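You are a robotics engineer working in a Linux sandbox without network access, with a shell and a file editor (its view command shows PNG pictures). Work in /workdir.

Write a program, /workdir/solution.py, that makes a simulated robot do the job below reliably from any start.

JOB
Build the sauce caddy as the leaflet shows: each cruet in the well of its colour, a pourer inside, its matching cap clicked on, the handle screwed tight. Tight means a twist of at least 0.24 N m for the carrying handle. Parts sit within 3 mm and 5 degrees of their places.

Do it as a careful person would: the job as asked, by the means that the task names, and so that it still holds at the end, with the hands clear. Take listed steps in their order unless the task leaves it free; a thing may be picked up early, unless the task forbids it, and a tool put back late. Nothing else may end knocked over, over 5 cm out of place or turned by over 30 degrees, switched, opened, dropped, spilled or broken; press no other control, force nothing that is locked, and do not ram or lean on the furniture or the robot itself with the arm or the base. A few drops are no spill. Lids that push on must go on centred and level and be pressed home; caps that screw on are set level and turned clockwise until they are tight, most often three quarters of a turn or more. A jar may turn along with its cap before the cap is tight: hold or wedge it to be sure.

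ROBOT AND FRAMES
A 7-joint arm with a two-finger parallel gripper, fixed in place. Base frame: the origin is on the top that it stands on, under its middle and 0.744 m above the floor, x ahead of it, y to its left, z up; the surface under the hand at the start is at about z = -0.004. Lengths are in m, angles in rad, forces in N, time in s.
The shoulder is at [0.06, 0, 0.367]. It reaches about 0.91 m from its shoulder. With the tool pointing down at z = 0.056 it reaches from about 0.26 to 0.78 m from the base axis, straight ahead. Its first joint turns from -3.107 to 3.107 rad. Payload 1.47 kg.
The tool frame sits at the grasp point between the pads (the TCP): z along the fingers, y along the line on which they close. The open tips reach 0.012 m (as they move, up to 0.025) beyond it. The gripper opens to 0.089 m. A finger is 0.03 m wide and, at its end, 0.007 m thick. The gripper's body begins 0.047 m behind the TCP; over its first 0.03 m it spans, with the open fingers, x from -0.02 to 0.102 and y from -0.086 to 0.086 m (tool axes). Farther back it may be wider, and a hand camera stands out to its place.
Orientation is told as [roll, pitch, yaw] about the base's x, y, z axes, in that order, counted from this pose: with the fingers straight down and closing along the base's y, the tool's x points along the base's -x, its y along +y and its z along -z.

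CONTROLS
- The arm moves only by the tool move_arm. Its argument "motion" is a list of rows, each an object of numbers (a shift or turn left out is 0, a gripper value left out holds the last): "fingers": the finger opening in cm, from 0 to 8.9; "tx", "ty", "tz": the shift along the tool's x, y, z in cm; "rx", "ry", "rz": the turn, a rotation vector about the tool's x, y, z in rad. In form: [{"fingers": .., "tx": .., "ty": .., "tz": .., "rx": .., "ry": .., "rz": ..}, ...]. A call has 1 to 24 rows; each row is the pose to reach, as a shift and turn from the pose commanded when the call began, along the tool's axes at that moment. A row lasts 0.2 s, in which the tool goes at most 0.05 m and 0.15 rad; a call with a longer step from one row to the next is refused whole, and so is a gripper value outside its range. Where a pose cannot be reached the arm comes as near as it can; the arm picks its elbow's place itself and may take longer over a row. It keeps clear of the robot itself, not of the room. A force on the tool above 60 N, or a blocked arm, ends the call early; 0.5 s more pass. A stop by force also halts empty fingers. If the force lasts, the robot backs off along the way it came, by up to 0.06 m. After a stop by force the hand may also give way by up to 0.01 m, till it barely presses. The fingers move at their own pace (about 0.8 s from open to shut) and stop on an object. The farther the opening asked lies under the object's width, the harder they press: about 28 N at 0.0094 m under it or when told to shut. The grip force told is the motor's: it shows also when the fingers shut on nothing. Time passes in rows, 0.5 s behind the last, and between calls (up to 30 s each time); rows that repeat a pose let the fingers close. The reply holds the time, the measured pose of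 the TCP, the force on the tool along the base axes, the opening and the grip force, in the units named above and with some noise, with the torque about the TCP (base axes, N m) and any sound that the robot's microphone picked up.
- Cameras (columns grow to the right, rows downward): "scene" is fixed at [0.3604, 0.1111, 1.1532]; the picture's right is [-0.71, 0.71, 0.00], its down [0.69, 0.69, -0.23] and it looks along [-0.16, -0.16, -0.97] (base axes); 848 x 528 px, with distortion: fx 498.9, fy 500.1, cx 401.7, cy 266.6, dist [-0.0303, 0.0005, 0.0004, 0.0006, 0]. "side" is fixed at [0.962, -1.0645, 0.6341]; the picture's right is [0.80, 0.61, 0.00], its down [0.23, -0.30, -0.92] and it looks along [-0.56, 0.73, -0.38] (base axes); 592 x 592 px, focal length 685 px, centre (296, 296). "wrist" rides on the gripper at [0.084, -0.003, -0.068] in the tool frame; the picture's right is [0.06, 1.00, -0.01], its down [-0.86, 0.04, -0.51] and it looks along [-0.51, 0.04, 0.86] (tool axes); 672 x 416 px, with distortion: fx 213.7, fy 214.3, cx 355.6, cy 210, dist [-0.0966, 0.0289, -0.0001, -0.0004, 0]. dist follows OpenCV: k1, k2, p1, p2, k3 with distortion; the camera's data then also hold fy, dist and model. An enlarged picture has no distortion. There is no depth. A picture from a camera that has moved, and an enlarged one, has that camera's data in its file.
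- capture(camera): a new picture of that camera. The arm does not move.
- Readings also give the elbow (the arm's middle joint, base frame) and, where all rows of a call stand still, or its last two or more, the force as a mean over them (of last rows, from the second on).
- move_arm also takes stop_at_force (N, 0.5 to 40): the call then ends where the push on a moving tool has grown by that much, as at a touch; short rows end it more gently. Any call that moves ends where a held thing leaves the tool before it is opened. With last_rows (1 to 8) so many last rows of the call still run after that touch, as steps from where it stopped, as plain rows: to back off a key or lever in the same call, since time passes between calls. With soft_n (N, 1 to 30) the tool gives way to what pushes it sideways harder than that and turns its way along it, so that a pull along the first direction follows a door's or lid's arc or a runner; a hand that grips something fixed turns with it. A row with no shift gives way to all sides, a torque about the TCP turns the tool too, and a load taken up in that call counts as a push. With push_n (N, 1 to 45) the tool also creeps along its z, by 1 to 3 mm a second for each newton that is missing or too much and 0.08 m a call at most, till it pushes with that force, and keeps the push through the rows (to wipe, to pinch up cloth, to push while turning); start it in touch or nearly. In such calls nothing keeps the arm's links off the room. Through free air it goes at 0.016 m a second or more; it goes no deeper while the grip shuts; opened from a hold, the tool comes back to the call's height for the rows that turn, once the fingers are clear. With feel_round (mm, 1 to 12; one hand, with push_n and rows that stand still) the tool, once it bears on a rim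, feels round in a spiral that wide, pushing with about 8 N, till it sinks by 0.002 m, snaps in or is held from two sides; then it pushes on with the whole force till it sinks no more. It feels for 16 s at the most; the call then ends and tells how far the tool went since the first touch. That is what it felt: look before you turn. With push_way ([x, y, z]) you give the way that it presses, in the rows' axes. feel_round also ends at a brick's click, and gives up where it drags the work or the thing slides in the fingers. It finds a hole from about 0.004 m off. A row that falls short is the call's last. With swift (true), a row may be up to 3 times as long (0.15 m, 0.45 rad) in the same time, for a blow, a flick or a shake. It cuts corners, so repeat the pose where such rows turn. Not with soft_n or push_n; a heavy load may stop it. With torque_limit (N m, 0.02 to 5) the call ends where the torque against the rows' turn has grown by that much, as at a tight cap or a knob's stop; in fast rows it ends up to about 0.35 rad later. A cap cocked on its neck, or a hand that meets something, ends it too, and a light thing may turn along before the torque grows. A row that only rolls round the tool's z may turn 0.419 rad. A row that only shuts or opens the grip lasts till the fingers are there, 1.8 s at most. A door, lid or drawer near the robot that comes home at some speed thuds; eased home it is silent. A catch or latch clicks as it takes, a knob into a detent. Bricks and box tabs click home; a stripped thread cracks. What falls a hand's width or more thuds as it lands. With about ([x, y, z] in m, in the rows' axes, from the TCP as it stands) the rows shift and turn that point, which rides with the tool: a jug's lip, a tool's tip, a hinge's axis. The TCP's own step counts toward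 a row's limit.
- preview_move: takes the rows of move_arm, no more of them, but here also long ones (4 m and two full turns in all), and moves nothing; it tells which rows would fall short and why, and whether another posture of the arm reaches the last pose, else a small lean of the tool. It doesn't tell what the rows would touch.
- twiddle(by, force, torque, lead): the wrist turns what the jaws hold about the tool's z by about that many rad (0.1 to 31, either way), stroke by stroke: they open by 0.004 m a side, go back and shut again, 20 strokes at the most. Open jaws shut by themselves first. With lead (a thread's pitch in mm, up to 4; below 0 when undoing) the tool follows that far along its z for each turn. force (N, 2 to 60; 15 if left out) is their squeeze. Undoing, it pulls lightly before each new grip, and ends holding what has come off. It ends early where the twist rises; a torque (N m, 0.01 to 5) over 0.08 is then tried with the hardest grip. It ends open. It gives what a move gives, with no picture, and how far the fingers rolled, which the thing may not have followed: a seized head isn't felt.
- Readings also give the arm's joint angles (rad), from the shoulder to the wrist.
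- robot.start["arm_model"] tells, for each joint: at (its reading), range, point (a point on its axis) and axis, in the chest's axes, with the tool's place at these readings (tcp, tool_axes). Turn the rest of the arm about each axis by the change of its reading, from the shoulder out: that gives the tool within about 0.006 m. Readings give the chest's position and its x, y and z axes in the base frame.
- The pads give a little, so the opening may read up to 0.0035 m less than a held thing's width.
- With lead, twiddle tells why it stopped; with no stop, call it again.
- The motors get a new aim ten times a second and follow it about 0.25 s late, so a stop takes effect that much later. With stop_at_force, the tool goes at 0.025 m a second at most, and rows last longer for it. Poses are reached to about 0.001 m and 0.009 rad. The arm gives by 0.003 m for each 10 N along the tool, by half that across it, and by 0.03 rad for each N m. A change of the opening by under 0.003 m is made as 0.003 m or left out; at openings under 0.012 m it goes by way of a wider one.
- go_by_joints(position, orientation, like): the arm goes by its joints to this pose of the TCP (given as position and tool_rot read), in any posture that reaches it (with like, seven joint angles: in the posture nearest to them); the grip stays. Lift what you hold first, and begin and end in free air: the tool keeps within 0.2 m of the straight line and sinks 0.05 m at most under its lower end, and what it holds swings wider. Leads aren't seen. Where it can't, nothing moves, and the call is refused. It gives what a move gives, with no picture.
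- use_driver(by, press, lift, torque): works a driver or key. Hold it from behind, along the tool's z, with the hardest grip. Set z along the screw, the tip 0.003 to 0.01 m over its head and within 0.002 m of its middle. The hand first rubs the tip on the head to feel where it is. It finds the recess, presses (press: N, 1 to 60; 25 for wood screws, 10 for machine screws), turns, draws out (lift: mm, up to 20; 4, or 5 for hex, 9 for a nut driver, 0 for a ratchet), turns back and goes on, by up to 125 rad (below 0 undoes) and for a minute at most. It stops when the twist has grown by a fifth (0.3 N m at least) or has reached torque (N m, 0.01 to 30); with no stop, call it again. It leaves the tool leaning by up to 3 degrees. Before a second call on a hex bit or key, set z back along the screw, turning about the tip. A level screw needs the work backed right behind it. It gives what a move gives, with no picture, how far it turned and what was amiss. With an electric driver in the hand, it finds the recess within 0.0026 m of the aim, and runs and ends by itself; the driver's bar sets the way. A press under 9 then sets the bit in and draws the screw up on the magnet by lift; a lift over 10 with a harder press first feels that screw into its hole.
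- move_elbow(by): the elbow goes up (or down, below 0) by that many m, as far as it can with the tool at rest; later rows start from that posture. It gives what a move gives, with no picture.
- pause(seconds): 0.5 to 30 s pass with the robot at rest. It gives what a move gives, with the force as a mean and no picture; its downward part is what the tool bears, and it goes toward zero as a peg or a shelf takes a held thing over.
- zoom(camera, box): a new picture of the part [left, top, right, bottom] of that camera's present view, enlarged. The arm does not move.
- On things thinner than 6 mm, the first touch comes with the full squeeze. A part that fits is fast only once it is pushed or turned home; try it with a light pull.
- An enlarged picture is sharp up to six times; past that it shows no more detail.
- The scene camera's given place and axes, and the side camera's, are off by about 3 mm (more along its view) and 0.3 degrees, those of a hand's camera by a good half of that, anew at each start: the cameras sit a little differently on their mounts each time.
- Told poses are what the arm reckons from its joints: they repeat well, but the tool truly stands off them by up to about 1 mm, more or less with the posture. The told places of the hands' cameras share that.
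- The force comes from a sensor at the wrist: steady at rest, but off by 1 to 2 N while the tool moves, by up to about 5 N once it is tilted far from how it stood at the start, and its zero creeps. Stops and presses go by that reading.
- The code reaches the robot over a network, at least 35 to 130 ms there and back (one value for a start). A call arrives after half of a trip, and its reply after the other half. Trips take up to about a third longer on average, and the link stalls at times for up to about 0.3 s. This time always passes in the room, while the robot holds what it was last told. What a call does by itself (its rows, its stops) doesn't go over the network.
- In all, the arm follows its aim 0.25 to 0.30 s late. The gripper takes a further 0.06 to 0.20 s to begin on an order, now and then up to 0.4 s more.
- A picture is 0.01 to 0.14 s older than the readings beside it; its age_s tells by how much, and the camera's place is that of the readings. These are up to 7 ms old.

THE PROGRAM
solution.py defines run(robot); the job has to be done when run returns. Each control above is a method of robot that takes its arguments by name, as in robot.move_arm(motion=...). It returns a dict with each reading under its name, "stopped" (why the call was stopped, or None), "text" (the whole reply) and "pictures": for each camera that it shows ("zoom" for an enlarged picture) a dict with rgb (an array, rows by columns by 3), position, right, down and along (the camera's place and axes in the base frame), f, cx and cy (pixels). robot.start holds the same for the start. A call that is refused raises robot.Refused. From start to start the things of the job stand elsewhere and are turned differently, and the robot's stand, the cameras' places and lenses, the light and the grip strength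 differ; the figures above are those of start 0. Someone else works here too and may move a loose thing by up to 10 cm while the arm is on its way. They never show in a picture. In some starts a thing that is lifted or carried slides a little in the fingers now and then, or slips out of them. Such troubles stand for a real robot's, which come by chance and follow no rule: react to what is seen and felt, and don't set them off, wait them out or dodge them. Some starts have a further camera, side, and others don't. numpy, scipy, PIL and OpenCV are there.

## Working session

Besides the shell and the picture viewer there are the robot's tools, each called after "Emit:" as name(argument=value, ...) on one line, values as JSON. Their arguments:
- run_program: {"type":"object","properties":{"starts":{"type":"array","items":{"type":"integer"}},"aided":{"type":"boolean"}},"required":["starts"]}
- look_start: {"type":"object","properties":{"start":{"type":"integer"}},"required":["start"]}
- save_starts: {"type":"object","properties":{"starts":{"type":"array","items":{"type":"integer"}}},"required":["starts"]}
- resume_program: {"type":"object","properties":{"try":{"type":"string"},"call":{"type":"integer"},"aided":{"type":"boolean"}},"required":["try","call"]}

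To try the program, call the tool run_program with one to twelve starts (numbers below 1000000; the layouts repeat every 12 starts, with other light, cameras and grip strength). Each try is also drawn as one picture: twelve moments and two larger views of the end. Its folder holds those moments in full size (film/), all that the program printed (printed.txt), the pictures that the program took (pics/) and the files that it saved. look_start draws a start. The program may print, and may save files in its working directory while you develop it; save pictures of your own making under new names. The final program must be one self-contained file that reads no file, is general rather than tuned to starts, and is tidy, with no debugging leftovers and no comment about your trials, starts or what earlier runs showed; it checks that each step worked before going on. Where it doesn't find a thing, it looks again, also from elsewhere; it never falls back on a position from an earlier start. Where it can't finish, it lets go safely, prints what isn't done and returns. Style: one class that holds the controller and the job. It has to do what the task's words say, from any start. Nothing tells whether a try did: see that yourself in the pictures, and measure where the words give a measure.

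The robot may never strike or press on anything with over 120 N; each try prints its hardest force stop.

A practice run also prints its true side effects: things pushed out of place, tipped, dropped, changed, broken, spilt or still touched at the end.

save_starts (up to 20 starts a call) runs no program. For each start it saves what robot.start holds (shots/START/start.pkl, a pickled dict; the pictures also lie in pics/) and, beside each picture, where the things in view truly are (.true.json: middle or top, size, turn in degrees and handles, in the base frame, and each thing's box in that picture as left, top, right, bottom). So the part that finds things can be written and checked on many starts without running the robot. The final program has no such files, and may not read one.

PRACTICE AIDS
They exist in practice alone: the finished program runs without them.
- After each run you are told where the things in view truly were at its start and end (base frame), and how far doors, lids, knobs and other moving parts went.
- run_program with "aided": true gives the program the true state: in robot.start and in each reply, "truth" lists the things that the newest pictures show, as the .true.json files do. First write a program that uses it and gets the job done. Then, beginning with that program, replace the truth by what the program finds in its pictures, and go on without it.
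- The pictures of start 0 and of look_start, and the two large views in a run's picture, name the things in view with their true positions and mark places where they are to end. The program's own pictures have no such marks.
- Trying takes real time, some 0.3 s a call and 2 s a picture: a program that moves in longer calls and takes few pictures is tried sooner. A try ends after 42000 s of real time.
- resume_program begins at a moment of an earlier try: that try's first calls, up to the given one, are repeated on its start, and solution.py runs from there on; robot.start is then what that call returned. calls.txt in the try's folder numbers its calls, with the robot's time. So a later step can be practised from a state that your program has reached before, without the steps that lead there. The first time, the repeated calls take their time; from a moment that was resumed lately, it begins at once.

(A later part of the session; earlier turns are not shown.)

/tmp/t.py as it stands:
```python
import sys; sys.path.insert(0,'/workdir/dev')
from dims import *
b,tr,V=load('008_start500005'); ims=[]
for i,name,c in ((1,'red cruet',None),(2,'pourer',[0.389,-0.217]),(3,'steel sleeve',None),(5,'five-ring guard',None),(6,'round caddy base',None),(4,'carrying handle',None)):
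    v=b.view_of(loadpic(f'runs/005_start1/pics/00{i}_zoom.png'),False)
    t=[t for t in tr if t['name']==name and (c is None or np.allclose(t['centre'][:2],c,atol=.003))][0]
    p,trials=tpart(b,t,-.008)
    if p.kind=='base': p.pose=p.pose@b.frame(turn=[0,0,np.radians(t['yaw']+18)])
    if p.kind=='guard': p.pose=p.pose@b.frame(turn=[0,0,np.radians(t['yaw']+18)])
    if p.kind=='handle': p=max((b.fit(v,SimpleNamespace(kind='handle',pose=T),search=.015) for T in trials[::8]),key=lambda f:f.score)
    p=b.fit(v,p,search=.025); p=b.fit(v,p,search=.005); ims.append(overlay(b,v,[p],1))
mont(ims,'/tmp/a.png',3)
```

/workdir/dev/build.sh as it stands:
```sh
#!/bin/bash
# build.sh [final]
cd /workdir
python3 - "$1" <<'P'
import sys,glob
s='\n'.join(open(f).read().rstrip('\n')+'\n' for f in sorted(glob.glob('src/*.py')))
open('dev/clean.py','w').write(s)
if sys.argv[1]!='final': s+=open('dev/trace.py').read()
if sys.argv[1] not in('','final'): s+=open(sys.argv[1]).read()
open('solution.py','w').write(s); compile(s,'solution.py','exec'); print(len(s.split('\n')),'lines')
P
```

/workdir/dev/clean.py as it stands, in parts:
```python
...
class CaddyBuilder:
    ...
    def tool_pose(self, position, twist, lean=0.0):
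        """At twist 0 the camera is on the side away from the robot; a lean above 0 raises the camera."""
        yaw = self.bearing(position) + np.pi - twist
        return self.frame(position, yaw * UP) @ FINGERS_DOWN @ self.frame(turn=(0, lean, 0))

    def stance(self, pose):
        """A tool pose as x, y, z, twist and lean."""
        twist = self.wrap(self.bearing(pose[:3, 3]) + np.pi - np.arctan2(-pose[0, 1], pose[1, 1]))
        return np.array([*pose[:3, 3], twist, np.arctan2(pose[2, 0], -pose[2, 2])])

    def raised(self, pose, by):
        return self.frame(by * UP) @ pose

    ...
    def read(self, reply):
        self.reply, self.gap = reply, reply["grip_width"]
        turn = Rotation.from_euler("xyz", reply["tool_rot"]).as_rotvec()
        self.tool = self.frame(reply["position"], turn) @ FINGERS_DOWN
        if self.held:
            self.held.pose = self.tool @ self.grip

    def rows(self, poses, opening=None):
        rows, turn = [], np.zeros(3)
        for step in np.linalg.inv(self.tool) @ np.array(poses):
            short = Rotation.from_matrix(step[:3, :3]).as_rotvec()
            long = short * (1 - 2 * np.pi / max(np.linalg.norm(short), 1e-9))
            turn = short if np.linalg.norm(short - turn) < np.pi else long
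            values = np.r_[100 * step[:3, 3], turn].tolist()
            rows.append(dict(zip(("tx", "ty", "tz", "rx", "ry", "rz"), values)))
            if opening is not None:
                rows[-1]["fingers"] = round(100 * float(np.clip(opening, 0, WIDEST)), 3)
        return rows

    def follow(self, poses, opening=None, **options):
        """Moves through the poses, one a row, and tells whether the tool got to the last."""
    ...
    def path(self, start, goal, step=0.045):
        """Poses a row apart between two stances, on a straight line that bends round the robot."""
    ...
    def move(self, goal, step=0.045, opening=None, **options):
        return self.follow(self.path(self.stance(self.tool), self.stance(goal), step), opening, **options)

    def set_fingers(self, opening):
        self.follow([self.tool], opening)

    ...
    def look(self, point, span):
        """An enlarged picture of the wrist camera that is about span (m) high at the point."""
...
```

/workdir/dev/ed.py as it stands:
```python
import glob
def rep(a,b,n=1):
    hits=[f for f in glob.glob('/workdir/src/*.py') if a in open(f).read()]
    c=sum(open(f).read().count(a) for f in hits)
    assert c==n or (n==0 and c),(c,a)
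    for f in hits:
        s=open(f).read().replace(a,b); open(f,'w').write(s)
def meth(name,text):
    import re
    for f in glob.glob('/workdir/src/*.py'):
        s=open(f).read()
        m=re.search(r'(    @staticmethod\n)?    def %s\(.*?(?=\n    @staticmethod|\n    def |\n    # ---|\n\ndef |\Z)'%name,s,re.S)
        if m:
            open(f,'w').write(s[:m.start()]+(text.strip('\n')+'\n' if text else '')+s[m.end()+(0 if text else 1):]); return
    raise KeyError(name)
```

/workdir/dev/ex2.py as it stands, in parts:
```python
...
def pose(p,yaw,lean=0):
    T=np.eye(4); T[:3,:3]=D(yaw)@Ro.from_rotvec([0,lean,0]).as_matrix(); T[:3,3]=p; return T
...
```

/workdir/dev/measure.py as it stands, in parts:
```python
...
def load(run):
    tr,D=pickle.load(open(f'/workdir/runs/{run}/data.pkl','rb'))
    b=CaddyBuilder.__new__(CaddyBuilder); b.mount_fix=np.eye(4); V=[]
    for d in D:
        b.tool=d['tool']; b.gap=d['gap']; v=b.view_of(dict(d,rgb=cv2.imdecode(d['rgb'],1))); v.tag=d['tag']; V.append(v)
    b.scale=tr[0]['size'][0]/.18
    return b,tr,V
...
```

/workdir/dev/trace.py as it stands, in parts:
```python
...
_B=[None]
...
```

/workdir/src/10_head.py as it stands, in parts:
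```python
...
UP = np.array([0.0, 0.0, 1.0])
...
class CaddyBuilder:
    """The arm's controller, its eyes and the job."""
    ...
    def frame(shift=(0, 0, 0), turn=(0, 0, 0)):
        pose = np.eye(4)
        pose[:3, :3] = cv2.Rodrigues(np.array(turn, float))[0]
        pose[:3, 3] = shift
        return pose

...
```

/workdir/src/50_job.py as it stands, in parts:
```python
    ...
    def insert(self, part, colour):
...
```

Emit:
run_program(starts=[0,10,2])

```text
start 0: the program ran to its end; ended at 730 s after 505 calls; force stops 0; side effects: caddy handle was turned back after it was tightened; picture: runs/011_start0/film.png
truly, at the start (base frame, m): round caddy base middle [0.284, 0.102, 0.036], turned -37.0 degrees; steel sleeve middle [0.2, -0.094, 0.01], turned 53.0 degrees; five-ring guard middle [0.554, -0.08, 0.005], turned -34.0 degrees; white cruet middle [0.433, 0.156, 0.037], turned -173.0 degrees; pourer middle [0.457, -0.282, 0.012], turned 0.0 degrees; black cruet middle [0.194, 0.233, 0.037], turned 27.0 degrees; pourer middle [0.339, -0.179, 0.012], turned 40.0 degrees; yellow cruet middle [0.366, -0.124, 0.037], turned -26.0 degrees; pourer middle [0.144, 0.356, 0.012], turned -15.0 degrees; red cruet middle [0.186, 0.404, 0.037], turned 67.0 degrees; pourer middle [0.238, 0.312, 0.012], turned -26.0 degrees; green cruet middle [0.077, 0.302, 0.037], turned 16.0 degrees; pourer middle [0.207, -0.292, 0.012], turned 141.0 degrees; carrying handle middle [0.407, -0.05, 0.014], turned 32.0 degrees; white cruet cap middle [0.416, -0.19, 0.014], turned -23.0 degrees; black cruet cap middle [0.077, 0.4, 0.014], turned -94.0 degrees
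truly, at the end (base frame, m): round caddy base middle [0.284, 0.099, 0.036], turned -36.0 degrees; steel sleeve middle [0.284, 0.1, 0.03], turned -58.0 degrees; five-ring guard middle [0.288, 0.105, 0.052], turned -36.0 degrees; white cruet middle [0.321, 0.149, 0.057], turned -111.0 degrees; pourer middle [0.321, 0.149, 0.103], turned 31.0 degrees; black cruet middle [0.249, 0.15, 0.057], turned 60.0 degrees; pourer middle [0.225, 0.08, 0.103], turned 90.0 degrees; yellow cruet middle [0.226, 0.08, 0.057], turned 27.0 degrees; pourer middle [0.284, 0.036, 0.103], turned -36.0 degrees; red cruet middle [0.285, 0.036, 0.057], turned 119.0 degrees; pourer middle [0.343, 0.08, 0.103], turned -92.0 degrees; green cruet middle [0.343, 0.08, 0.057], turned -16.0 degrees; pourer middle [0.249, 0.15, 0.103], turned 155.0 degrees; carrying handle middle [0.284, 0.099, 0.11], turned -34.0 degrees; white cruet cap middle [0.321, 0.149, 0.107], turned -33.0 degrees; black cruet cap middle [0.249, 0.15, 0.107], turned 80.0 degrees

start 10: the program ran to its end; ended at 527 s after 278 calls; force stops 0; side effects: none; picture: runs/011_start10/film.png
truly, at the start (base frame, m): round caddy base middle [0.33, -0.128, 0.031], turned -9.0 degrees; steel sleeve middle [0.174, -0.241, 0.008], turned -11.0 degrees; five-ring guard middle [0.368, -0.403, 0.004], turned -99.0 degrees; white cruet middle [0.439, 0.134, 0.032], turned -22.0 degrees; pourer middle [0.175, -0.415, 0.01], turned 64.0 degrees; black cruet middle [0.33, 0.005, 0.032], turned -115.0 degrees; pourer middle [0.252, -0.006, 0.01], turned -55.0 degrees; yellow cruet middle [0.164, 0.113, 0.032], turned -11.0 degrees; pourer middle [0.283, -0.271, 0.01], turned 163.0 degrees; red cruet middle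 [0.403, 0.28, 0.032], turned -15.0 degrees; pourer middle [0.229, -0.433, 0.01], turned 14.0 degrees; green cruet middle [0.304, 0.069, 0.032], turned -84.0 degrees; pourer middle [0.146, -0.164, 0.01], turned -103.0 degrees; carrying handle middle [0.196, -0.32, 0.011], turned 41.0 degrees; white cruet cap middle [0.405, -0.021, 0.012], turned 91.0 degrees; black cruet cap middle [0.107, -0.349, 0.012], turned -118.0 degrees
truly, at the end (base frame, m): round caddy base middle [0.33, -0.127, 0.031], turned -20.0 degrees; steel sleeve middle [0.329, -0.127, 0.025], turned 32.0 degrees; five-ring guard middle [0.335, -0.127, 0.045], turned -90.0 degrees; white cruet middle [0.348, -0.074, 0.049], turned -119.0 degrees; pourer middle [0.175, -0.415, 0.01], turned 64.0 degrees; black cruet middle [0.286, -0.093, 0.049], turned 131.0 degrees; pourer middle [0.252, -0.006, 0.01], turned -55.0 degrees; yellow cruet middle [0.285, -0.158, 0.049], turned 170.0 degrees; pourer middle [0.371, -0.098, 0.045], turned -94.0 degrees; red cruet middle [0.346, -0.18, 0.049], turned -43.0 degrees; pourer middle [0.229, -0.433, 0.01], turned 14.0 degrees; green cruet middle [0.384, -0.128, 0.049], turned 167.0 degrees; pourer middle [0.146, -0.164, 0.01], turned -103.0 degrees; carrying handle middle [0.33, -0.127, 0.095], turned 155.0 degrees; white cruet cap middle [0.405, -0.021, 0.012], turned 91.0 degrees; black cruet cap middle [0.107, -0.349, 0.012], turned -118.0 degrees
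File "solution.py", line 818, in search
    raise RuntimeError(f"a {part.kind} was lost")
RuntimeError: a base was lost

start 2: the program ran to its end; ended at 144 s after 72 calls; force stops 0; side effects: none; picture: runs/011_start2/film.png
truly, at the start (base frame, m): round caddy base middle [0.311, -0.114, 0.036], turned -99.0 degrees; steel sleeve middle [0.435, -0.227, 0.012], turned -29.0 degrees; five-ring guard middle [0.472, -0.394, 0.007], turned -62.0 degrees; white cruet middle [0.328, 0.039, 0.037], turned -116.0 degrees; pourer middle [0.135, -0.48, 0.013], turned -58.0 degrees; black cruet middle [0.399, 0.235, 0.037], turned 7.0 degrees; pourer middle [0.349, 0.101, 0.013], turned -21.0 degrees; yellow cruet middle [0.425, 0.03, 0.037], turned 143.0 degrees; pourer middle [0.236, -0.453, 0.013], turned 144.0 degrees; red cruet middle [0.417, 0.094, 0.037], turned -34.0 degrees; pourer middle [0.195, -0.26, 0.013], turned -170.0 degrees; green cruet middle [0.227, 0.01, 0.037], turned -36.0 degrees; pourer middle [0.25, 0.196, 0.013], turned 74.0 degrees; carrying handle middle [0.25, -0.396, 0.015], turned -30.0 degrees; white cruet cap middle [0.008, -0.341, 0.015], turned -89.0 degrees; black cruet cap middle [0.111, -0.247, 0.015], turned 134.0 degrees
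truly, at the end (base frame, m): round caddy base middle [0.311, -0.114, 0.036], turned -99.0 degrees; steel sleeve middle [0.311, -0.114, 0.03], turned -95.0 degrees; five-ring guard middle [0.472, -0.394, 0.007], turned -62.0 degrees; white cruet middle [0.328, 0.039, 0.037], turned -116.0 degrees; pourer middle [0.135, -0.48, 0.013], turned -58.0 degrees; black cruet middle [0.399, 0.235, 0.037], turned 7.0 degrees; pourer middle [0.349, 0.101, 0.013], turned -21.0 degrees; yellow cruet middle [0.425, 0.03, 0.037], turned 143.0 degrees; pourer middle [0.236, -0.453, 0.013], turned 144.0 degrees; red cruet middle [0.417, 0.094, 0.037], turned -34.0 degrees; pourer middle [0.195, -0.26, 0.013], turned -170.0 degrees; green cruet middle [0.246, 0.014, 0.037], turned -17.0 degrees; pourer middle [0.25, 0.196, 0.013], turned 74.0 degrees; carrying handle middle [0.25, -0.396, 0.015], turned -30.0 degrees; white cruet cap middle [0.008, -0.341, 0.015], turned -89.0 degrees; black cruet cap middle [0.111, -0.247, 0.015], turned 134.0 degrees
~~^^^^^^^^^^
  File "solution.py", line 995, in install
    raise RuntimeError("unsure grip")
RuntimeError: unsure grip
```

```bash
cd /workdir && sed -n '/SHORT handle/,/install pourer/p' runs/011_start0/log.txt | grep -v " TW " | cut -c1-620;  sed -n '/SHORT cap/,/install cap red/p' runs/011_start0/log.txt | head -n 16 | cut -c1-330; grep -h "SHORT\|TOUCH\|PUSH\|END" runs/011_start0/log.txt | cut -c1-60 | tr '\n' ' '; echo; sed -n '/SHORT handle/,$p' runs/011_start10/log.txt | grep -v " TW " | cut -c1-420 | head -n 42
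```

```text
 312.9 #234   SHORT handle 0.0059 [0.2 -0.9 0.2]
 312.9 #236   . twiddle {'by': 12, 'lead': 2, 'torque': 0.3} P[0.284, 0.102, 0.156, -0.553, 0.005] g54.3 F [0.1, -0.6, -0.1] Mz 0.01 q -1.4 -0.8 1.5 2.7 -2.0 -1.0 1.3 ;  fingers rolled: 12.008 | strokes: 5
 364.1 #237   . twiddle {'by': 12, 'lead': 2, 'torque': 0.3} P[0.284, 0.102, 0.154, -1.35, 0.019] g53.9 F [0.0, -0.7, 0.0] Mz 0.01 q -1.4 -0.6 1.5 2.6 -2.2 -0.8 0.7 ; STOP fingers rolled: 11.345 | strokes: 7
 422.2 #238   . m1  P[0.284, 0.102, 0.154, -1.35, 0.019] g66.0 F [0.0, -0.7, -0.1] Mz 0.01 q -1.4 -0.6 1.5 2.6 -2.2 -0.8 0.7 ;  
 423.4 #239   . m3  P[0.284, 0.101, 0.214, -1.35, 0.019] g66.0 F [-0.1, -0.6, -0.3] Mz 0.02 q -1.2 -0.6 1.3 2.6 -2.3 -1.0 0.8 ;  
 424.6 #240   fit view77 handle  0.65 shown 1.00 d [0.2, 0.2, -0.1] rot [-0.005, -0.002, 0.0]
 424.6 #241 . m2  P[0.284, 0.101, 0.299, -1.35, 0.0] g66.0 F [0.2, -0.8, -0.3] Mz 0.02 q -1.1 -0.7 1.0 2.4 -2.5 -1.2 0.9 ;  
 425.8 #242 . go_by_joints  P[0.284, 0.101, 0.3, -1.345, 0.0] g66.0 F [0.1, -0.6, 0.0] Mz 0.01 q 0.4 -0.8 -0.0 2.8 -0.0 1.2 -1.3 ;  
 430.3 #242 > install pourer green
 565.6 #375   SHORT cap 0.0055 [0.7 -1.2 1.9]
 565.6 #376   . m8 {'push_n': 20} P[0.349, 0.076, 0.133, 1.186, -0.264] g34.1 F [-1.8, -3.3, 20.0] Mz 0.05 q 0.1 -0.0 0.1 2.7 0.4 0.6 0.7 ;  
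 567.8 #376   PUSH 0.0048 time_s: 567.8 | position: [0.3489, 0.0757, 0.1327] | tool_rot: [-0.004, -0.264, 2.213] | contact_force: [-1.8, -3.3, 20.0] | mean force: [-1.84, -3.18, 18.77] | moment: [-0.1, 0.14, 0.05] | grip_width: 0.0341 | finger_force: 24.3 | joint angles: [0.079, -0.044, 0.072, 2.742, 0.421, 0.611, 0.712] | elbow
 567.8 #377   . m1  P[0.348, 0.075, 0.133, 1.185, -0.266] g46.0 F [0.3, -0.6, 0.4] Mz 0.01 q 0.1 -0.0 0.1 2.7 0.4 0.6 0.7 ;  
 569.9 #378   . m3  P[0.346, 0.076, 0.185, 1.19, -0.267] g46.0 F [0.5, -0.9, 0.5] Mz 0.01 q 0.1 -0.2 0.1 2.7 0.3 0.8 0.8 ;  
 571.1 #379   fit view113 cap  0.72 shown 1.00 d [-0.3, 1.2, 4.7] rot [0.008, 0.007, -0.0]
 571.1 #380   . m3  P[0.344, 0.08, 0.16, 1.198, -0.004] g0.0 F [0.2, -0.8, 0.5] Mz 0.03 q 0.0 -0.3 0.3 2.9 0.1 0.5 1.1 ;  
 572.5 #381   . m1  P[0.344, 0.08, 0.161, 1.198, -0.005] g0.0 F [0.2, -0.8, 0.6] Mz 0.03 q 0.0 -0.3 0.2 2.9 0.1 0.5 1.1 ;  
 573.3 #382   . m8 {'stop_at_force': 4} P[0.345, 0.08, 0.15, 1.197, -0.0] g0.0 F [0.1, -0.8, 1.1] Mz 0.03 q 0.0 -0.2 0.3 2.9 0.1 0.5 1.1 ; STOP stopped in row 6: the force
 575.0 #382   TOUCH 0.0047 [0.1 -0.8 1.1]
 575.0 #383   . m12 {'push_n': 45} P[0.351, 0.083, 0.15, 1.201, -0.002] g0.0 F [-7.9, -2.2, 43.9] Mz 0.01 q 0.0 -0.2 0.3 2.8 0.1 0.5 1.1 ;  heard: snap
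 578.0 #383   PUSH 0.004 time_s: 578.0 | position: [0.3508, 0.0827, 0.1497] | tool_rot: [-0.012, -0.002, 2.218] | contact_force: [-7.9, -2.2, 43.9] | mean force: [-7.43, -2.22, 39.41] | moment: [0.14, 0.5, 0.01] | grip_width: 0.0 | finger_force: 22.8 | joint angles: [0.04, -0.188, 0.258, 2.848, 0.119, 0.468, 1.11] | elbow: [0.05
 578.0 #384   . m3  P[0.345, 0.08, 0.191, 1.204, 0.002] g49.9 F [0.4, -0.8, 0.4] Mz 0.02 q 0.1 -0.4 0.2 2.8 0.1 0.7 1.1 ;  
 579.2 #385   fit view114 cap  0.72 shown 1.00 d [-2.1, -0.2, 3.6] rot [0.004, 0.008, 0.0]
 579.2 #385 > install cap red
 602.2 #404   SHORT cap 0.0055 [0.4 -1.0 1.7]
 123.2 #59   SHORT sleeve 0.044 [0.2 -0.8 -0.5]  145.0 #79   SHORT cruet -0.0007 [-0.5 -0.5 0.2]  166.6 #100   SHORT cruet -0.0007 [-0.5 -0.2 0.4]  187.6 #122   SHORT cruet -0.0009 [-0.2 -0.3 1.0]  220.5 #153   SHORT cruet -0.0004 [-0.1 -0.2 0.0]  246.4 #175   SHORT cruet -0.0007 [0.0 -0.5 0.5]  267.6 #195   SHORT guard -0.0012 [-0.4 0.5 -0.3]  312.9 #234   SHORT handle 0.0059 [0.2 -0.9 0.2]  449.9 #261   SHORT pourer 0.0004 [0.1 -1.0 0.5]  473.9 #284   SHORT pourer -0.0006 [-0.4 -0.6 0.6]  495.3 #307   SHORT pourer -0.0015 [0.1 -0.7 1.0]  519.9 #330   SHORT pourer -0.0012 [0.3 -0.7 0.8]  541.9 #352   SHORT pourer -0.0011 [-0.2 -1.1 1.2]  565.6 #375   SHORT cap 0.0055 [0.7 -1.2 1.9]  567.8 #376   PUSH 0.0048 time_s: 567.8 | position: [0.3489,  575.0 #382   TOUCH 0.0047 [0.1 -0.8 1.1]  578.0 #383   PUSH 0.004 time_s: 578.0 | position: [0.3508,   602.2 #404   SHORT cap 0.0055 [0.4 -1.0 1.7]  604.4 #405   PUSH 0.0054 time_s: 604.4 | position: [0.286,   611.6 #411   TOUCH 0.0047 [0.4 -0.6 0.9]  614.6 #412   PUSH 0.0041 time_s: 614.6 | position: [0.2903,  642.9 #436   SHORT cap 0.0052 [0.1 -0.3 2.1]  645.1 #437   PUSH 0.0048 time_s: 645.1 | position: [0.2262,  652.4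 #443   TOUCH 0.0046 [0.0 -0.8 2.0]  655.4 #444   PUSH 0.0034 time_s: 655.4 | position: [0.2259,  681.9 #465   SHORT cap 0.0139 [0.0 -0.5 0.7]  684.1 #466   PUSH 0.005 time_s: 684.1 | position: [0.246, 0  691.1 #472   TOUCH 0.0045 [-0.1 -0.5 1.5]  694.2 #473   PUSH 0.0033 time_s: 694.2 | position: [0.2488,  714.8 #494   SHORT cap 0.0072 [0.0 -0.9 1.8]  717.0 #495   PUSH 0.0065 time_s: 717.0 | position: [0.3233,  724.2 #501   TOUCH 0.0048 [0.0 -0.9 1.6]  727.2 #502   PUSH 0.0034 time_s: 727.2 | position: [0.326,   730.1 #505 END real 1144 cpu 104 
 362.3 #244   SHORT handle 0.0043 [-0.3 2.9 1.9]
 362.3 #246   . twiddle {'by': 12, 'lead': 2, 'torque': 0.3} P[0.33, -0.128, 0.137, 2.578, -0.014] g47.3 F [0.0, -0.3, 0.0] Mz 0.01 q 1.4 0.9 -1.6 2.8 1.2 1.0 1.7 ;  fingers rolled: 12.008 | strokes: 5
 404.2 #247   . twiddle {'by': 12, 'lead': 2, 'torque': 0.3} P[0.33, -0.128, 0.134, 2.017, 0.0] g46.4 F [-0.1, -0.4, -0.1] Mz 0.02 q 1.4 0.8 -1.6 2.8 1.2 0.9 1.2 ;  fingers rolled: 12.008 | strokes: 5
 454.3 #248   . twiddle {'by': 12, 'lead': 2, 'torque': 0.3} P[0.33, -0.127, 0.133, 0.245, 0.035] g46.4 F [0.0, -0.4, -0.2] Mz 0.01 q 1.5 0.5 -1.7 2.8 0.9 0.6 -0.4 ; STOP fingers rolled: 2.042 | strokes: 4
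 479.6 #249   . m1  P[0.33, -0.127, 0.133, 0.245, 0.035] g58.3 F [0.2, -0.5, -0.2] Mz 0.02 q 1.5 0.5 -1.7 2.8 0.9 0.6 -0.4 ;  
 480.8 #250   . m3  P[0.33, -0.127, 0.194, 0.245, 0.035] g58.3 F [-0.1, -0.6, -0.3] Mz 0.02 q 1.7 0.7 -2.0 2.8 0.8 0.9 -0.4 ;  
 482.1 #251   fit view86 handle  0.55 shown 1.00 d [0.2, 1.4, 2.0] rot [0.01, 0.003, -0.0]
 482.1 #252 . m3  P[0.329, -0.127, 0.299, 0.243, 0.007] g58.3 F [0.0, -0.5, -0.3] Mz 0.01 q 1.7 0.9 -2.3 2.6 0.6 1.3 -0.3 ;  
 483.4 #253 . go_by_joints  P[0.329, -0.127, 0.299, 0.243, 0.009] g58.3 F [0.1, -0.4, -0.3] Mz 0.01 q -0.4 -0.6 -0.0 2.7 -0.0 1.1 0.2 ;  
 487.5 #253 > install pourer green
 487.5 #253  > pick pourer/None@[282.6, -271.2, -3.9]
 487.5 #254   < best_pose P[0.283, -0.271, 0.028, -0.0, 0.0]
 487.5 #255   . m4  P[0.282, -0.272, 0.298, 0.001, -0.003] g39.7 F [0.1, -0.4, -0.2] Mz 0.01 q -0.6 -0.4 -0.2 2.5 -0.1 1.0 0.1 ;  
 489.7 #256   . m4  P[0.283, -0.271, 0.128, 0.004, -0.005] g39.7 F [0.0, -0.3, -0.2] Mz 0.02 q -0.6 0.1 -0.3 2.7 0.0 0.4 -0.0 ;  
 491.1 #257   fit view87 pourer  0.92 shown 1.00 d [0.2, 0.6, -0.0] rot [0.0, 0.0, 0.0]
 491.1 #258   . m4  P[0.284, -0.271, 0.062, -0.005, 0.007] g39.7 F [-0.2, -0.7, 0.2] Mz 0.01 q -0.7 0.3 -0.2 2.7 0.3 0.2 -0.2 ;  
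 492.6 #259   fit view88 pourer  0.85 shown 1.00 d [0.2, -0.4, -0.0] rot [0.0, 0.0, 0.0]
 492.6 #260   . m4  P[0.283, -0.27, 0.028, 0.005, 0.002] g39.7 F [0.1, -0.5, -0.2] Mz 0.01 q -0.7 0.4 -0.1 2.6 0.3 0.1 -0.2 ;  
 494.1 #261   . m1  P[0.283, -0.27, 0.028, 0.005, 0.002] g21.6 F [0.1, -0.4, 0.0] Mz 0.01 q -0.7 0.4 -0.1 2.6 0.3 0.1 -0.3 ;  
 495.3 #262   . m4  P[0.281, -0.27, 0.128, 0.002, 0.0] g21.6 F [0.2, -0.2, -0.5] Mz 0.00 q -0.5 0.0 -0.3 2.7 0.0 0.4 -0.0 ;  
 496.7 #263    fit view89 pourer held 0.62 shown 0.80 d [0.2, 0.4, -0.9] rot [-0.018, -0.01, -0.0]
 496.7 #263    fit view89 pourer held 0.63 shown 0.80 d [0.2, 0.3, -1.2] rot [-0.033, -0.023, 0.0]
 496.7 #263   < check_grip True
 496.7 #263  < pick True
 496.7 #263  > insert pourer/None@[282.0, -270.6, 95.2] green
 496.7 #264   < best_pose P[0.383, -0.119, 0.108, 1.949, -0.038]
 496.7 #265   . m2  P[0.282, -0.271, 0.188, 0.003, 0.002] g21.6 F [0.0, -0.6, -0.2] Mz 0.01 q -0.5 -0.2 -0.3 2.7 -0.1 0.6 0.1 ;  
 497.9 #266   . m11  P[0.383, -0.119, 0.188, 1.949, -0.04] g21.6 F [-0.2, -0.5, 0.1] Mz 0.01 q -0.5 -0.2 0.1 2.7 0.1 0.6 1.9 ;  
 500.7 #267   . m1  P[0.384, -0.119, 0.147, 1.95, -0.037] g21.6 F [-0.1, -0.4, -0.2] Mz 0.02 q -0.5 -0.0 0.1 2.7 0.1 0.5 1.9 ;  
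 501.6 #268    fit view90 base  0.12 shown 0.45 d [5.9, -2.4, -0.0] rot [0.0, 0.0, 0.003]
 501.6 #268    > search base/@[330.0, -128.7, -3.9]
 501.6 #269     . m3  P[0.382, -0.118, 0.26, 1.948, -0.036] g88.8 F [-0.1, -0.6, -0.4] Mz 0.00 q -0.5 -0.4 0.1 2.6 0.1 0.9 1.9 ;  
 503.0 #270     . m1  P[0.384, -0.12, 0.26, 1.949, 0.0] g88.8 F [-0.1, -0.3, -0.2] Mz 0.01 q -0.5 -0.3 0.1 2.6 0.0 0.9 1.9 ;  
 503.8 #271     sightings base 0.51[330, -128]
 503.8 #272     . m24  P[0.384, -0.12, 0.261, -1.134, 0.005] g88.8 F [-0.4, -0.6, 0.2] Mz 0.01 q 0.0 -0.4 -0.3 2.6 -0.1 0.9 -1.0 ;  
 510.5 #273     . m13  P[0.384, -0.12, 0.259, -2.802, -0.002] g88.8 F [-0.3, -0.3, -0.3] Mz 0.01 q 0.3 -0.4 -0.6 2.6 -0.3 0.9 -2.6 ;  
 513.6 #274     sightings base 0.51[330, -128]
 513.6 #275     . m12  P[0.384, -0.12, 0.26, -1.327, -0.002] g88.8 F [-0.2, -0.7, 0.1] Mz 0.02 q 0.0 -0.4 -0.4 2.6 -0.2 0.9 -1.2 ;  
 519.2 #276     sightings base 0.51[330, -128]
 519.2 #277     . m14  P[0.384, -0.12, 0.26, 0.447, -0.002] g88.8 F [0.0, -0.2, -0.2] Mz 0.02 q -0.2 -0.3 -0.1 2.6 -0.0 0.9 0.5 ;  
 526.8 #278     sightings base 0.51[330, -128]
 526.8 #278 CRASH Traceback (most recent call last): |   File "solution.py", line 1105, in run |     try: _run(_Robot(robot)) |          ~~~~^^^^^^^^^^^^^^^ |   File "solution.py", line 1022, in run |     CaddyBuilder(robot).build() |     ~~~~~~~~~~~~~~~~~~~~~~~~~^^ |   File "solution.py", line 1017, in build |     self.install(kind, colour) |     ~~~~~~~~~~~~^^^^^^^^^^^^^^ |   File "solution.py", line 1100, in _inst
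```

```bash
cd /workdir && tail -n 15 runs/011_start2/log.txt | cut -c1-250; grep " \. " runs/011_start0/log.txt | awk 'NR%9==0' | sed 's/g[0-9.]* F.*Mz [-0-9.]*//; s/{.*}//' | cut -c1-110; grep REFUSED runs/011*/log.txt
```

```text
 130.9 #63   < best_pose P[0.231, 0.006, 0.053, 0.442, -0.2]
 130.9 #64   . m15  P[0.25, -0.001, 0.165, 0.396, -0.201] g59.6 F [0.0, -0.4, 0.0] Mz 0.00 q 0.4 -0.7 -0.7 3.0 -0.4 0.9 0.6 ;  
 135.3 #65   . m1  P[0.249, -0.001, 0.151, 0.399, -0.204] g59.6 F [-0.2, -0.1, 0.5] Mz 0.01 q 0.5 -0.6 -0.7 3.0 -0.4 0.8 0.6 ;  
 136.2 #66   fit view28 cruet  0.73 shown 1.00 d [-0.6, 1.9, -0.0] rot [0.0, 0.0, 0.0]
 136.2 #67   . m3  P[0.241, 0.004, 0.11, 0.425, -0.203] g59.6 F [-0.1, -0.2, 0.2] Mz 0.00 q 0.5 -0.4 -0.8 3.1 -0.4 0.6 0.6 ;  
 137.6 #68   fit view29 cruet  0.70 shown 1.00 d [-0.0, 0.1, -0.0] rot [0.0, 0.0, 0.0]
 137.6 #69   . m6  P[0.231, 0.009, 0.053, 0.452, -0.202] g59.6 F [-0.1, -0.2, 0.5] Mz 0.01 q 0.9 0.1 -0.7 3.0 0.9 0.3 -0.3 ;  
 140.0 #70   . m1  P[0.231, 0.009, 0.053, 0.454, -0.202] g40.7 F [-0.2, 0.0, 0.7] Mz 0.01 q 0.9 0.1 -0.7 3.0 0.9 0.3 -0.3 ;  
 141.2 #71   . m4  P[0.248, 0.001, 0.149, 0.413, -0.192] g31.4 F [-0.4, -0.2, 0.3] Mz 0.01 q 2.1 1.1 -1.9 3.0 1.1 1.3 -0.4 ; STOP stopped in row 4: the held thing left the tool; the commanded pose is now the measured one
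 143.8 #72    fit view30 cruet held 0.08 shown 0.75 d [-0.4, 0.6, 0.4] rot [0.011, 0.008, -0.0]
 143.8 #72    fit view30 cruet held 0.17 shown 0.82 d [0.9, 0.4, -15.7] rot [0.009, -0.019, -0.0]
 143.8 #72   < check_grip False
 143.8 #72  < pick False
 143.8 #72 CRASH Traceback (most recent call last): |   File "solution.py", line 1105, in run |     try: _run(_Robot(robot)) |          ~~~~^^^^^^^^^^^^^^^ |   File "solution.py", line 1022, in run |     CaddyBuilder(robot).build() |     ~~~~~~~~~~~~
 143.8 #72 END real 259 cpu 86
  34.3 #15  . m12  P[0.244, 0.135, 0.165, 1.41, 0.402]  q 0.4 -0.6 0.6 3.1 -0.1 0.6 1.8 ;  
  62.1 #35  . m5  P[0.285, 0.33, 0.35, 1.568, -0.0]  q 0.5 -0.3 0.4 2.2 0.1 1.2 1.5 ;  
 114.2 #53   . m1  P[0.241, -0.071, 0.162, -0.834, -0.393]  q 0.0 -0.4 -0.2 2.9 -0.4 0.9 -0.3 ;  
 130.2 #68   . m7  P[0.077, 0.302, 0.051, 1.5, 0.003]  q 0.9 0.3 0.4 2.7 -0.9 0.2 2.2 ;  
 146.2 #81   . m4  P[0.343, 0.079, 0.13, 0.897, -0.014]  q -0.1 -0.1 0.4 2.9 0.1 0.4 0.8 ;  
 161.8 #98   . m1  P[0.283, 0.039, 0.167, -0.002, -0.005]  q 0.1 -0.6 0.1 3.1 0.1 0.7 -0.1 ;  
 176.2 #111   . m1  P[0.365, -0.124, 0.051, -1.206, 0.007]  q -0.2 0.3 -0.1 2.7 0.3 0.1 -1.4 ;  
 190.5 #126 . m4  P[0.222, 0.085, 0.3, -1.343, 0.002]  q 1.3 -1.4 -0.6 2.9 -0.6 1.6 -0.7 ;  
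 207.1 #142   . m7  P[0.141, 0.251, 0.051, 0.003, 0.004]  q 0.6 0.3 0.4 2.8 -1.2 0.1 0.9 ;  
 221.5 #155   . m4  P[0.248, 0.154, 0.131, -1.195, -0.0]  q 0.7 -0.3 0.0 3.0 0.0 0.4 -1.2 ;  
 239.4 #170   . m8  P[0.323, 0.151, 0.179, 1.047, -0.01]  q 0.3 -0.3 0.2 2.8 0.1 0.6 1.0 ;  
 254.5 #185   . m1  P[0.55, -0.086, 0.029, -0.002, 0.004]  q -0.2 0.7 -0.0 2.1 -0.0 0.4 0.0 ;  
 269.9 #200   . m19  P[0.346, -0.087, 0.138, 2.295, -0.352]  q -0.2 -0.2 -0.1 2.9 1.0 0.3 1.3 ;  
 291.1 #214   . m8  P[0.54, -0.082, 0.086, 0.001, 1.168]  q -2.3 -1.6 2.3 2.5 0.2 -1.4 1.2 ; STOP stopped in r
 305.5 #228   . m1  P[0.552, -0.083, 0.217, 0.006, -0.002]  q -2.7 -1.2 1.7 1.4 -1.9 -1.5 2.4 ;  
 424.6 #241 . m2  P[0.284, 0.101, 0.299, -1.35, 0.0]  q -1.1 -0.7 1.0 2.4 -2.5 -1.2 0.9 ;  
 442.4 #255   . m10  P[0.342, 0.081, 0.202, -1.799, -0.01]  q 0.4 -0.4 -0.2 2.8 -0.1 0.7 -1.7 ;  
 457.6 #268   . m2  P[0.167, 0.362, 0.13, 0.999, -0.199]  q 0.6 0.2 0.6 2.5 0.1 0.6 0.9 ;  
 470.9 #283   . m1  P[0.286, 0.035, 0.138, 1.024, -0.236]  q -0.0 -0.3 0.0 3.0 0.3 0.6 0.6 ;  
 485.1 #296   . m4  P[0.355, -0.161, 0.131, -1.286, -0.201]  q -0.2 0.0 -0.3 2.7 -0.4 0.5 -0.9 ;  
 499.5 #313   . m11  P[0.242, -0.261, 0.204, -1.657, -0.398]  q 0.0 -0.3 -0.7 2.7 -0.8 0.9 -0.9 ;  
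 515.6 #328   . m1  P[0.25, 0.163, 0.155, -0.727, -0.405]  q 0.8 -0.1 0.1 2.7 -0.3 0.9 -0.4 ;  
 530.0 #341   . m1  P[0.458, -0.277, 0.032, -2.096, -0.195]  q -0.2 0.7 -0.3 2.2 0.1 0.2 -2.1 ;  
 542.9 #354   . m3  P[0.32, 0.155, 0.183, -1.475, -0.222]  q 0.7 -0.3 -0.0 2.8 -0.4 0.7 -1.1 ;  
 557.8 #369   . m8  P[0.345, 0.076, 0.204, 1.178, -0.206]  q 0.1 -0.3 0.1 2.7 0.3 0.8 0.9 ;  
 572.5 #381   . m1  P[0.344, 0.08, 0.161, 1.198, -0.005]  q 0.0 -0.3 0.2 2.9 0.1 0.5 1.1 ;  
 588.5 #394   . m1  P[0.465, -0.161, 0.036, -0.592, -0.0]  q -0.2 0.5 -0.1 2.3 0.2 0.3 -0.7 ;  
 606.5 #407   . m3  P[0.283, 0.036, 0.184, -1.944, 0.014]  q 0.3 -0.7 -0.1 3.1 -0.1 0.7 -1.9 ;  
 623.9 #421   . m4  P[0.285, -0.101, 0.036, 0.15, 0.001]  q -0.4 0.3 -0.1 3.0 -0.3 -0.1 0.4 ;  
 642.9 #437   . m8  P[0.226, 0.079, 0.13, -2.259, 0.017]  q 1.3 -1.5 -1.5 3.1 -1.4 1.5 -1.5 ;  
 662.5 #449   . m3  P[0.094, 0.384, 0.195, 2.196, -0.201]  q 2.2 -0.1 -0.8 2.6 0.1 0.5 2.0 ;  
 679.0 #464   . m1  P[0.242, 0.156, 0.159, -1.619, -0.318]  q 1.9 -0.8 -1.1 2.9 -1.1 1.1 -0.6 ;  
 694.2 #474   . m3  P[0.247, 0.15, 0.194, -1.648, -0.002]  q 1.6 -1.1 -1.1 2.9 -1.0 1.2 -0.9 ;  
 709.2 #489   . m1  P[0.32, 0.15, 0.183, -1.207, 0.025]  q 1.7 -0.9 -1.3 2.7 -1.0 1.0 -0.5 ;  
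 722.5 #501   . m8  P[0.322, 0.15, 0.15, -1.199, 0.0]  q 1.8 -0.8 -1.4 2.7 -1.1 0.9 -0.4 ; STOP stopped in row
```

View /workdir/runs/011_start0/film.png

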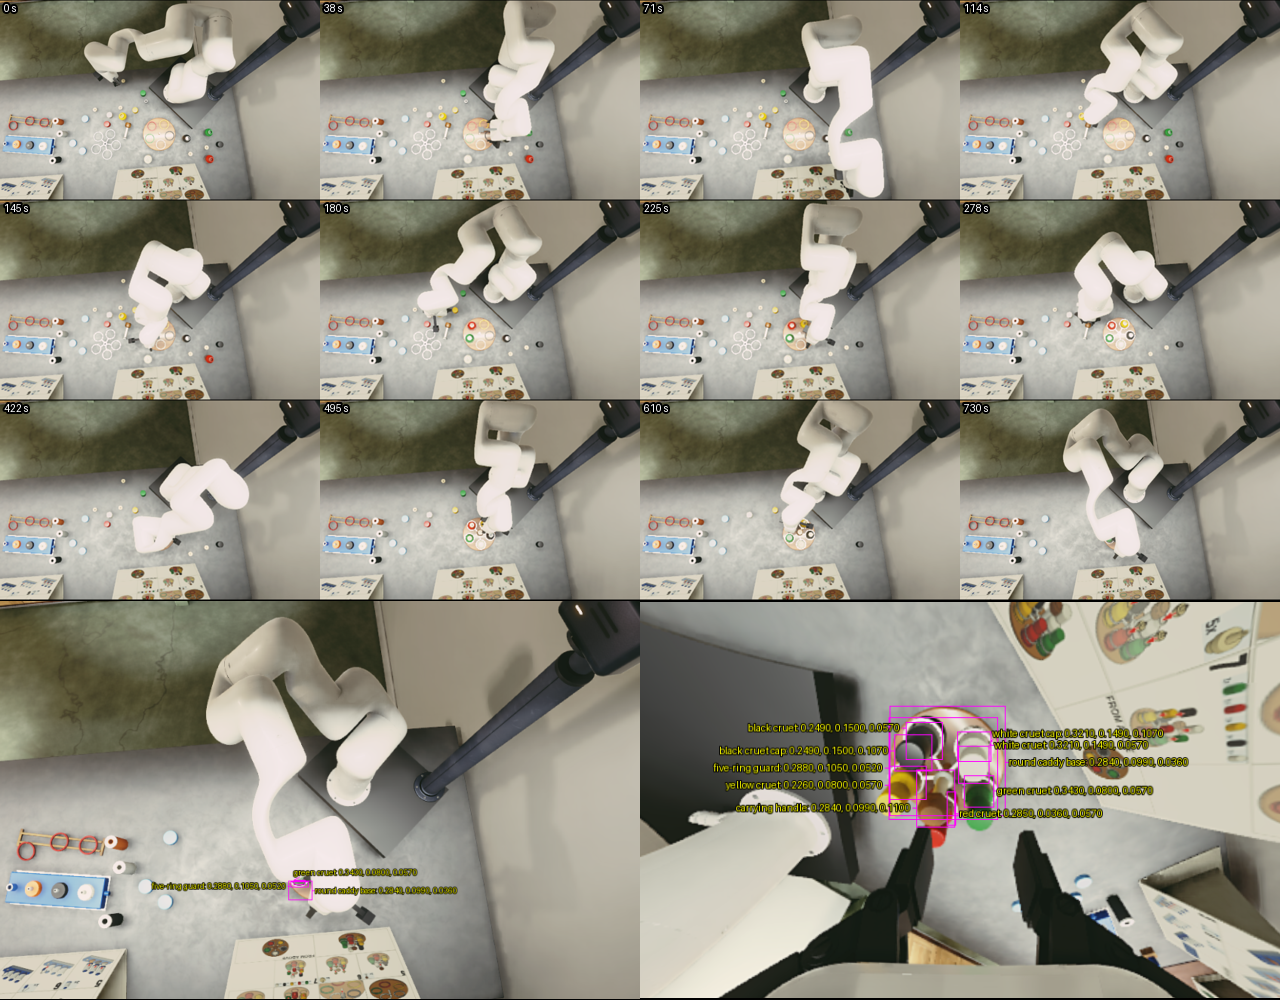

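```bash
cd /workdir && grep -h "heard" runs/011_*/log.txt | grep -v "PUSH\| TW " | cut -c1-170; grep -h " TW " runs/011_start0/log.txt runs/011_start10/log.txt | sed 's/time_s.*chest axes[^|]*//' | cut -c1-400; grep -h -A9 "fit view2[56] base" runs/011_start0/log.txt | cut -c1-170; tail -n 5 runs/011_start0/printed.txt | cut -c1-300
```

```text
 575.0 #383   . m12 {'push_n': 45} P[0.351, 0.083, 0.15, 1.201, -0.002] g0.0 F [-7.9, -2.2, 43.9] Mz 0.01 q 0.0 -0.2 0.3 2.8 0.1 0.5 1.1 ;  heard: snap
 611.6 #412   . m12 {'push_n': 45} P[0.29, 0.038, 0.15, -1.952, 0.007] g0.0 F [-8.7, -0.5, 45.0] Mz 0.02 q 0.3 -0.5 -0.2 3.1 -0.1 0.5 -1.9 ;  heard: snap
 652.4 #444   . m12 {'push_n': 45} P[0.226, 0.08, 0.149, -2.249, 0.004] g0.0 F [-5.3, -2.7, 44.3] Mz 0.01 q 1.3 -1.5 -1.3 3.1 -1.3 1.5 -1.5 ;  heard: snap
 691.1 #473   . m12 {'push_n': 45} P[0.249, 0.153, 0.149, -1.644, -0.005] g0.0 F [-6.7, -6.4, 44.8] Mz -0.04 q 1.7 -1.0 -1.3 2.9 -1.2 1.0 -0.8 ;  heard: snap
 724.2 #502   . m12 {'push_n': 45} P[0.326, 0.152, 0.149, -1.201, -0.007] g0.0 F [-5.4, -8.5, 45.9] Mz 0.03 q 1.8 -0.8 -1.4 2.7 -1.1 0.9 -0.4 ;  heard: snap
 364.1 #236   TW 0.0035 | fingers rolled: 12.008 | strokes: 5
 422.2 #237   TW 0.0011 | fingers rolled: 11.345 | strokes: 7 | stopped: the twist at the wrist rose to the torque asked for
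 404.2 #246   TW 0.0016 | fingers rolled: 12.008 | strokes: 5
 454.3 #247   TW -0.0011 | fingers rolled: 12.008 | strokes: 5
 479.6 #248   TW -0.0026 | fingers rolled: 2.042 | strokes: 4 | stopped: the twist at the wrist rose to the torque asked for
 118.7 #55    fit view25 base  0.79 shown 0.97 d [0.3, -0.1, 0.0] rot [0.0, 0.0, -0.0]
 118.7 #55   < check_base True
 118.7 #56    fit view26 sleeve held 0.89 shown 0.53 d [0.1, -0.4, -0.1] rot [-0.003, -0.002, 0.0]
 118.7 #56    fit view26 sleeve held 0.89 shown 0.55 d [0.1, -0.4, -0.1] rot [-0.003, -0.002, -0.0]
 118.7 #56   < check_grip True
 118.7 #57   . m1  P[0.286, 0.094, 0.153, 1.618, -0.414] g18.5 F [-0.1, -0.2, -0.3] Mz -0.01 q 0.2 -0.3 -0.0 3.0 0.6 0.7 0.8 ;  
 119.8 #58   . m2  P[0.287, 0.095, 0.118, 1.616, -0.417] g18.5 F [0.1, 0.1, -0.4] Mz 0.02 q 0.2 -0.1 -0.0 2.9 0.8 0.6 0.7 ;  
 120.8 #59   . m23 {'stop_at_force': 5} P[0.287, 0.093, 0.098, 1.611, -0.415] g18.0 F [0.2, -0.8, -0.5] Mz 0.00 q 0.2 -0.0 -0.0 2.9 0.9 0.5 0.5 ; STOP stopped in row 9: t
 123.2 #59   SHORT sleeve 0.044 [0.2 -0.8 -0.5]
 123.2 #60   . m1  P[0.286, 0.094, 0.098, 1.616, -0.415] g30.4 F [-0.1, -0.3, -0.3] Mz -0.01 q 0.2 -0.0 -0.0 2.9 0.9 0.5 0.5 ;  
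```

```bash
cd /workdir && sed -n 232,237p runs/011_start0/calls.txt | cut -c1-120; python3 - <<'E'
import sys; sys.path.insert(0,'/workdir/dev')
from ed import *
rep("values = np.r_[100 * step[:3, 3], turn].tolist()","values = np.r_[100 * step[:3, 3], turn].round(6).tolist()")
E
cat > dev/resume.py <<'E'
def _resumed(robot,run,call=None):
    SN=_pickle.load(open('/workdir/runs/%s/states.pkl'%run,'rb'))
    key=max(k for k in SN if k!='ov' and k<=call); a,d=_pickle.loads(SN[key])
    b=CaddyBuilder.__new__(CaddyBuilder); vars(b).update(d); b.robot=robot; b.base=b.parts[0]; b.overviews=SN['ov']; _B[0]=b; b.read(robot.start); _N[0]=call
    return b,a
E
cat dev/resume.py > /tmp/t.py; cat >> /tmp/t.py <<'E'
def _run(robot):
    s,a=_resumed(robot,'011_start0',234)
    def roll(by,step,**k):
        n=int(abs(by)/step)+1; T=s.tool
        return s.follow([T@s.frame(turn=by*i/n*UP) for i in range(1,n+1)],**k)
    w=.0325*s.scale; s.set_fingers(w+.02); z=s.tool[2,3]-.002; tot=0
    for k in range(8):
        roll(-2.36-s.reply['joint angles'][6],.4)
        s.follow([s.tool_pose([*s.base.pose[:2,3],z],s.stance(s.tool)[3])])
        if k==0: s.look(s.base.pose[:3,3]+.1*UP,.14)
        s.set_fingers(w-.01); q=s.reply['joint angles'][6]
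        roll(4.71,.1 if k>3 else .2,push_n=4,torque_limit=.08); tot+=s.reply['joint angles'][6]-q; s.log('TOT',tot,s.tool[2,3])
        if s.reply['stopped']: break
    s.set_fingers(w+.02); roll(-1.5708*round((s.reply['joint angles'][6]+1.5)/1.5708),.4); s.follow([s.tool_pose([*s.base.pose[:2,3],z],s.stance(s.tool)[3])]); s.set_fingers(w-.01)
    start=s.tool[:2,3].copy(); zero=np.array(s.reply['contact_force'])
    for _ in range(8):
        F=np.array(s.reply['contact_force'])-zero
        if F[2]>20: break
        s.follow([s.frame(np.r_[start-s.tool[:2,3]+.0002*F[:2],-.002])@s.tool])
    y0=s.stance(s.tool)[3]
    for k in range(40):
        roll(.02,.1); s.log('ANG',s.stance(s.tool)[3]-y0,s.reply['moment'],s.reply['contact_force'])
        if 'heard' in s.reply: break
    s.set_fingers(w+.02); s.move(s.raised(s.tool,.08))
E
dev/build.sh /tmp/t.py
```

```text
232 310.0 s move_arm
233 311.0 s move_arm
234 312.9 s move_arm
235 313.0 s zoom
236 364.1 s twiddle
237 422.2 s twiddle
1139 lines
```

Emit:
resume_program(try="011_start0", call=234)

```text
start 0: the program ran to its end; ended at 480 s after 88 calls; force stops 0; side effects: none; picture: runs/012_start0/film.png
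truly, at the start (base frame, m): round caddy base middle [0.284, 0.102, 0.036], turned -37.0 degrees; steel sleeve middle [0.2, -0.094, 0.01], turned 53.0 degrees; five-ring guard middle [0.554, -0.08, 0.005], turned -34.0 degrees; white cruet middle [0.433, 0.156, 0.037], turned -173.0 degrees; pourer middle [0.457, -0.282, 0.012], turned 0.0 degrees; black cruet middle [0.194, 0.233, 0.037], turned 27.0 degrees; pourer middle [0.339, -0.179, 0.012], turned 40.0 degrees; yellow cruet middle [0.366, -0.124, 0.037], turned -26.0 degrees; pourer middle [0.144, 0.356, 0.012], turned -15.0 degrees; red cruet middle [0.186, 0.404, 0.037], turned 67.0 degrees; pourer middle [0.238, 0.312, 0.012], turned -26.0 degrees; green cruet middle [0.077, 0.302, 0.037], turned 16.0 degrees; pourer middle [0.207, -0.292, 0.012], turned 141.0 degrees; carrying handle middle [0.407, -0.05, 0.014], turned 32.0 degrees; white cruet cap middle [0.416, -0.19, 0.014], turned -23.0 degrees; black cruet cap middle [0.077, 0.4, 0.014], turned -94.0 degrees
truly, at the end (base frame, m): round caddy base middle [0.284, 0.102, 0.036], turned -37.0 degrees; steel sleeve middle [0.284, 0.102, 0.03], turned -59.0 degrees; five-ring guard middle [0.288, 0.106, 0.052], turned -38.0 degrees; white cruet middle [0.322, 0.151, 0.057], turned -114.0 degrees; pourer middle [0.457, -0.282, 0.012], turned 0.0 degrees; black cruet middle [0.248, 0.153, 0.057], turned 63.0 degrees; pourer middle [0.339, -0.179, 0.012], turned 40.0 degrees; yellow cruet middle [0.223, 0.084, 0.057], turned 32.0 degrees; pourer middle [0.144, 0.356, 0.012], turned -15.0 degrees; red cruet middle [0.283, 0.04, 0.057], turned 115.0 degrees; pourer middle [0.238, 0.312, 0.012], turned -26.0 degrees; green cruet middle [0.343, 0.081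, 0.057], turned -20.0 degrees; pourer middle [0.207, -0.292, 0.012], turned 141.0 degrees; carrying handle middle [0.284, 0.102, 0.114], turned -115.0 degrees; white cruet cap middle [0.416, -0.19, 0.014], turned -23.0 degrees; black cruet cap middle [0.077, 0.4, 0.014], turned -94.0 degrees
```

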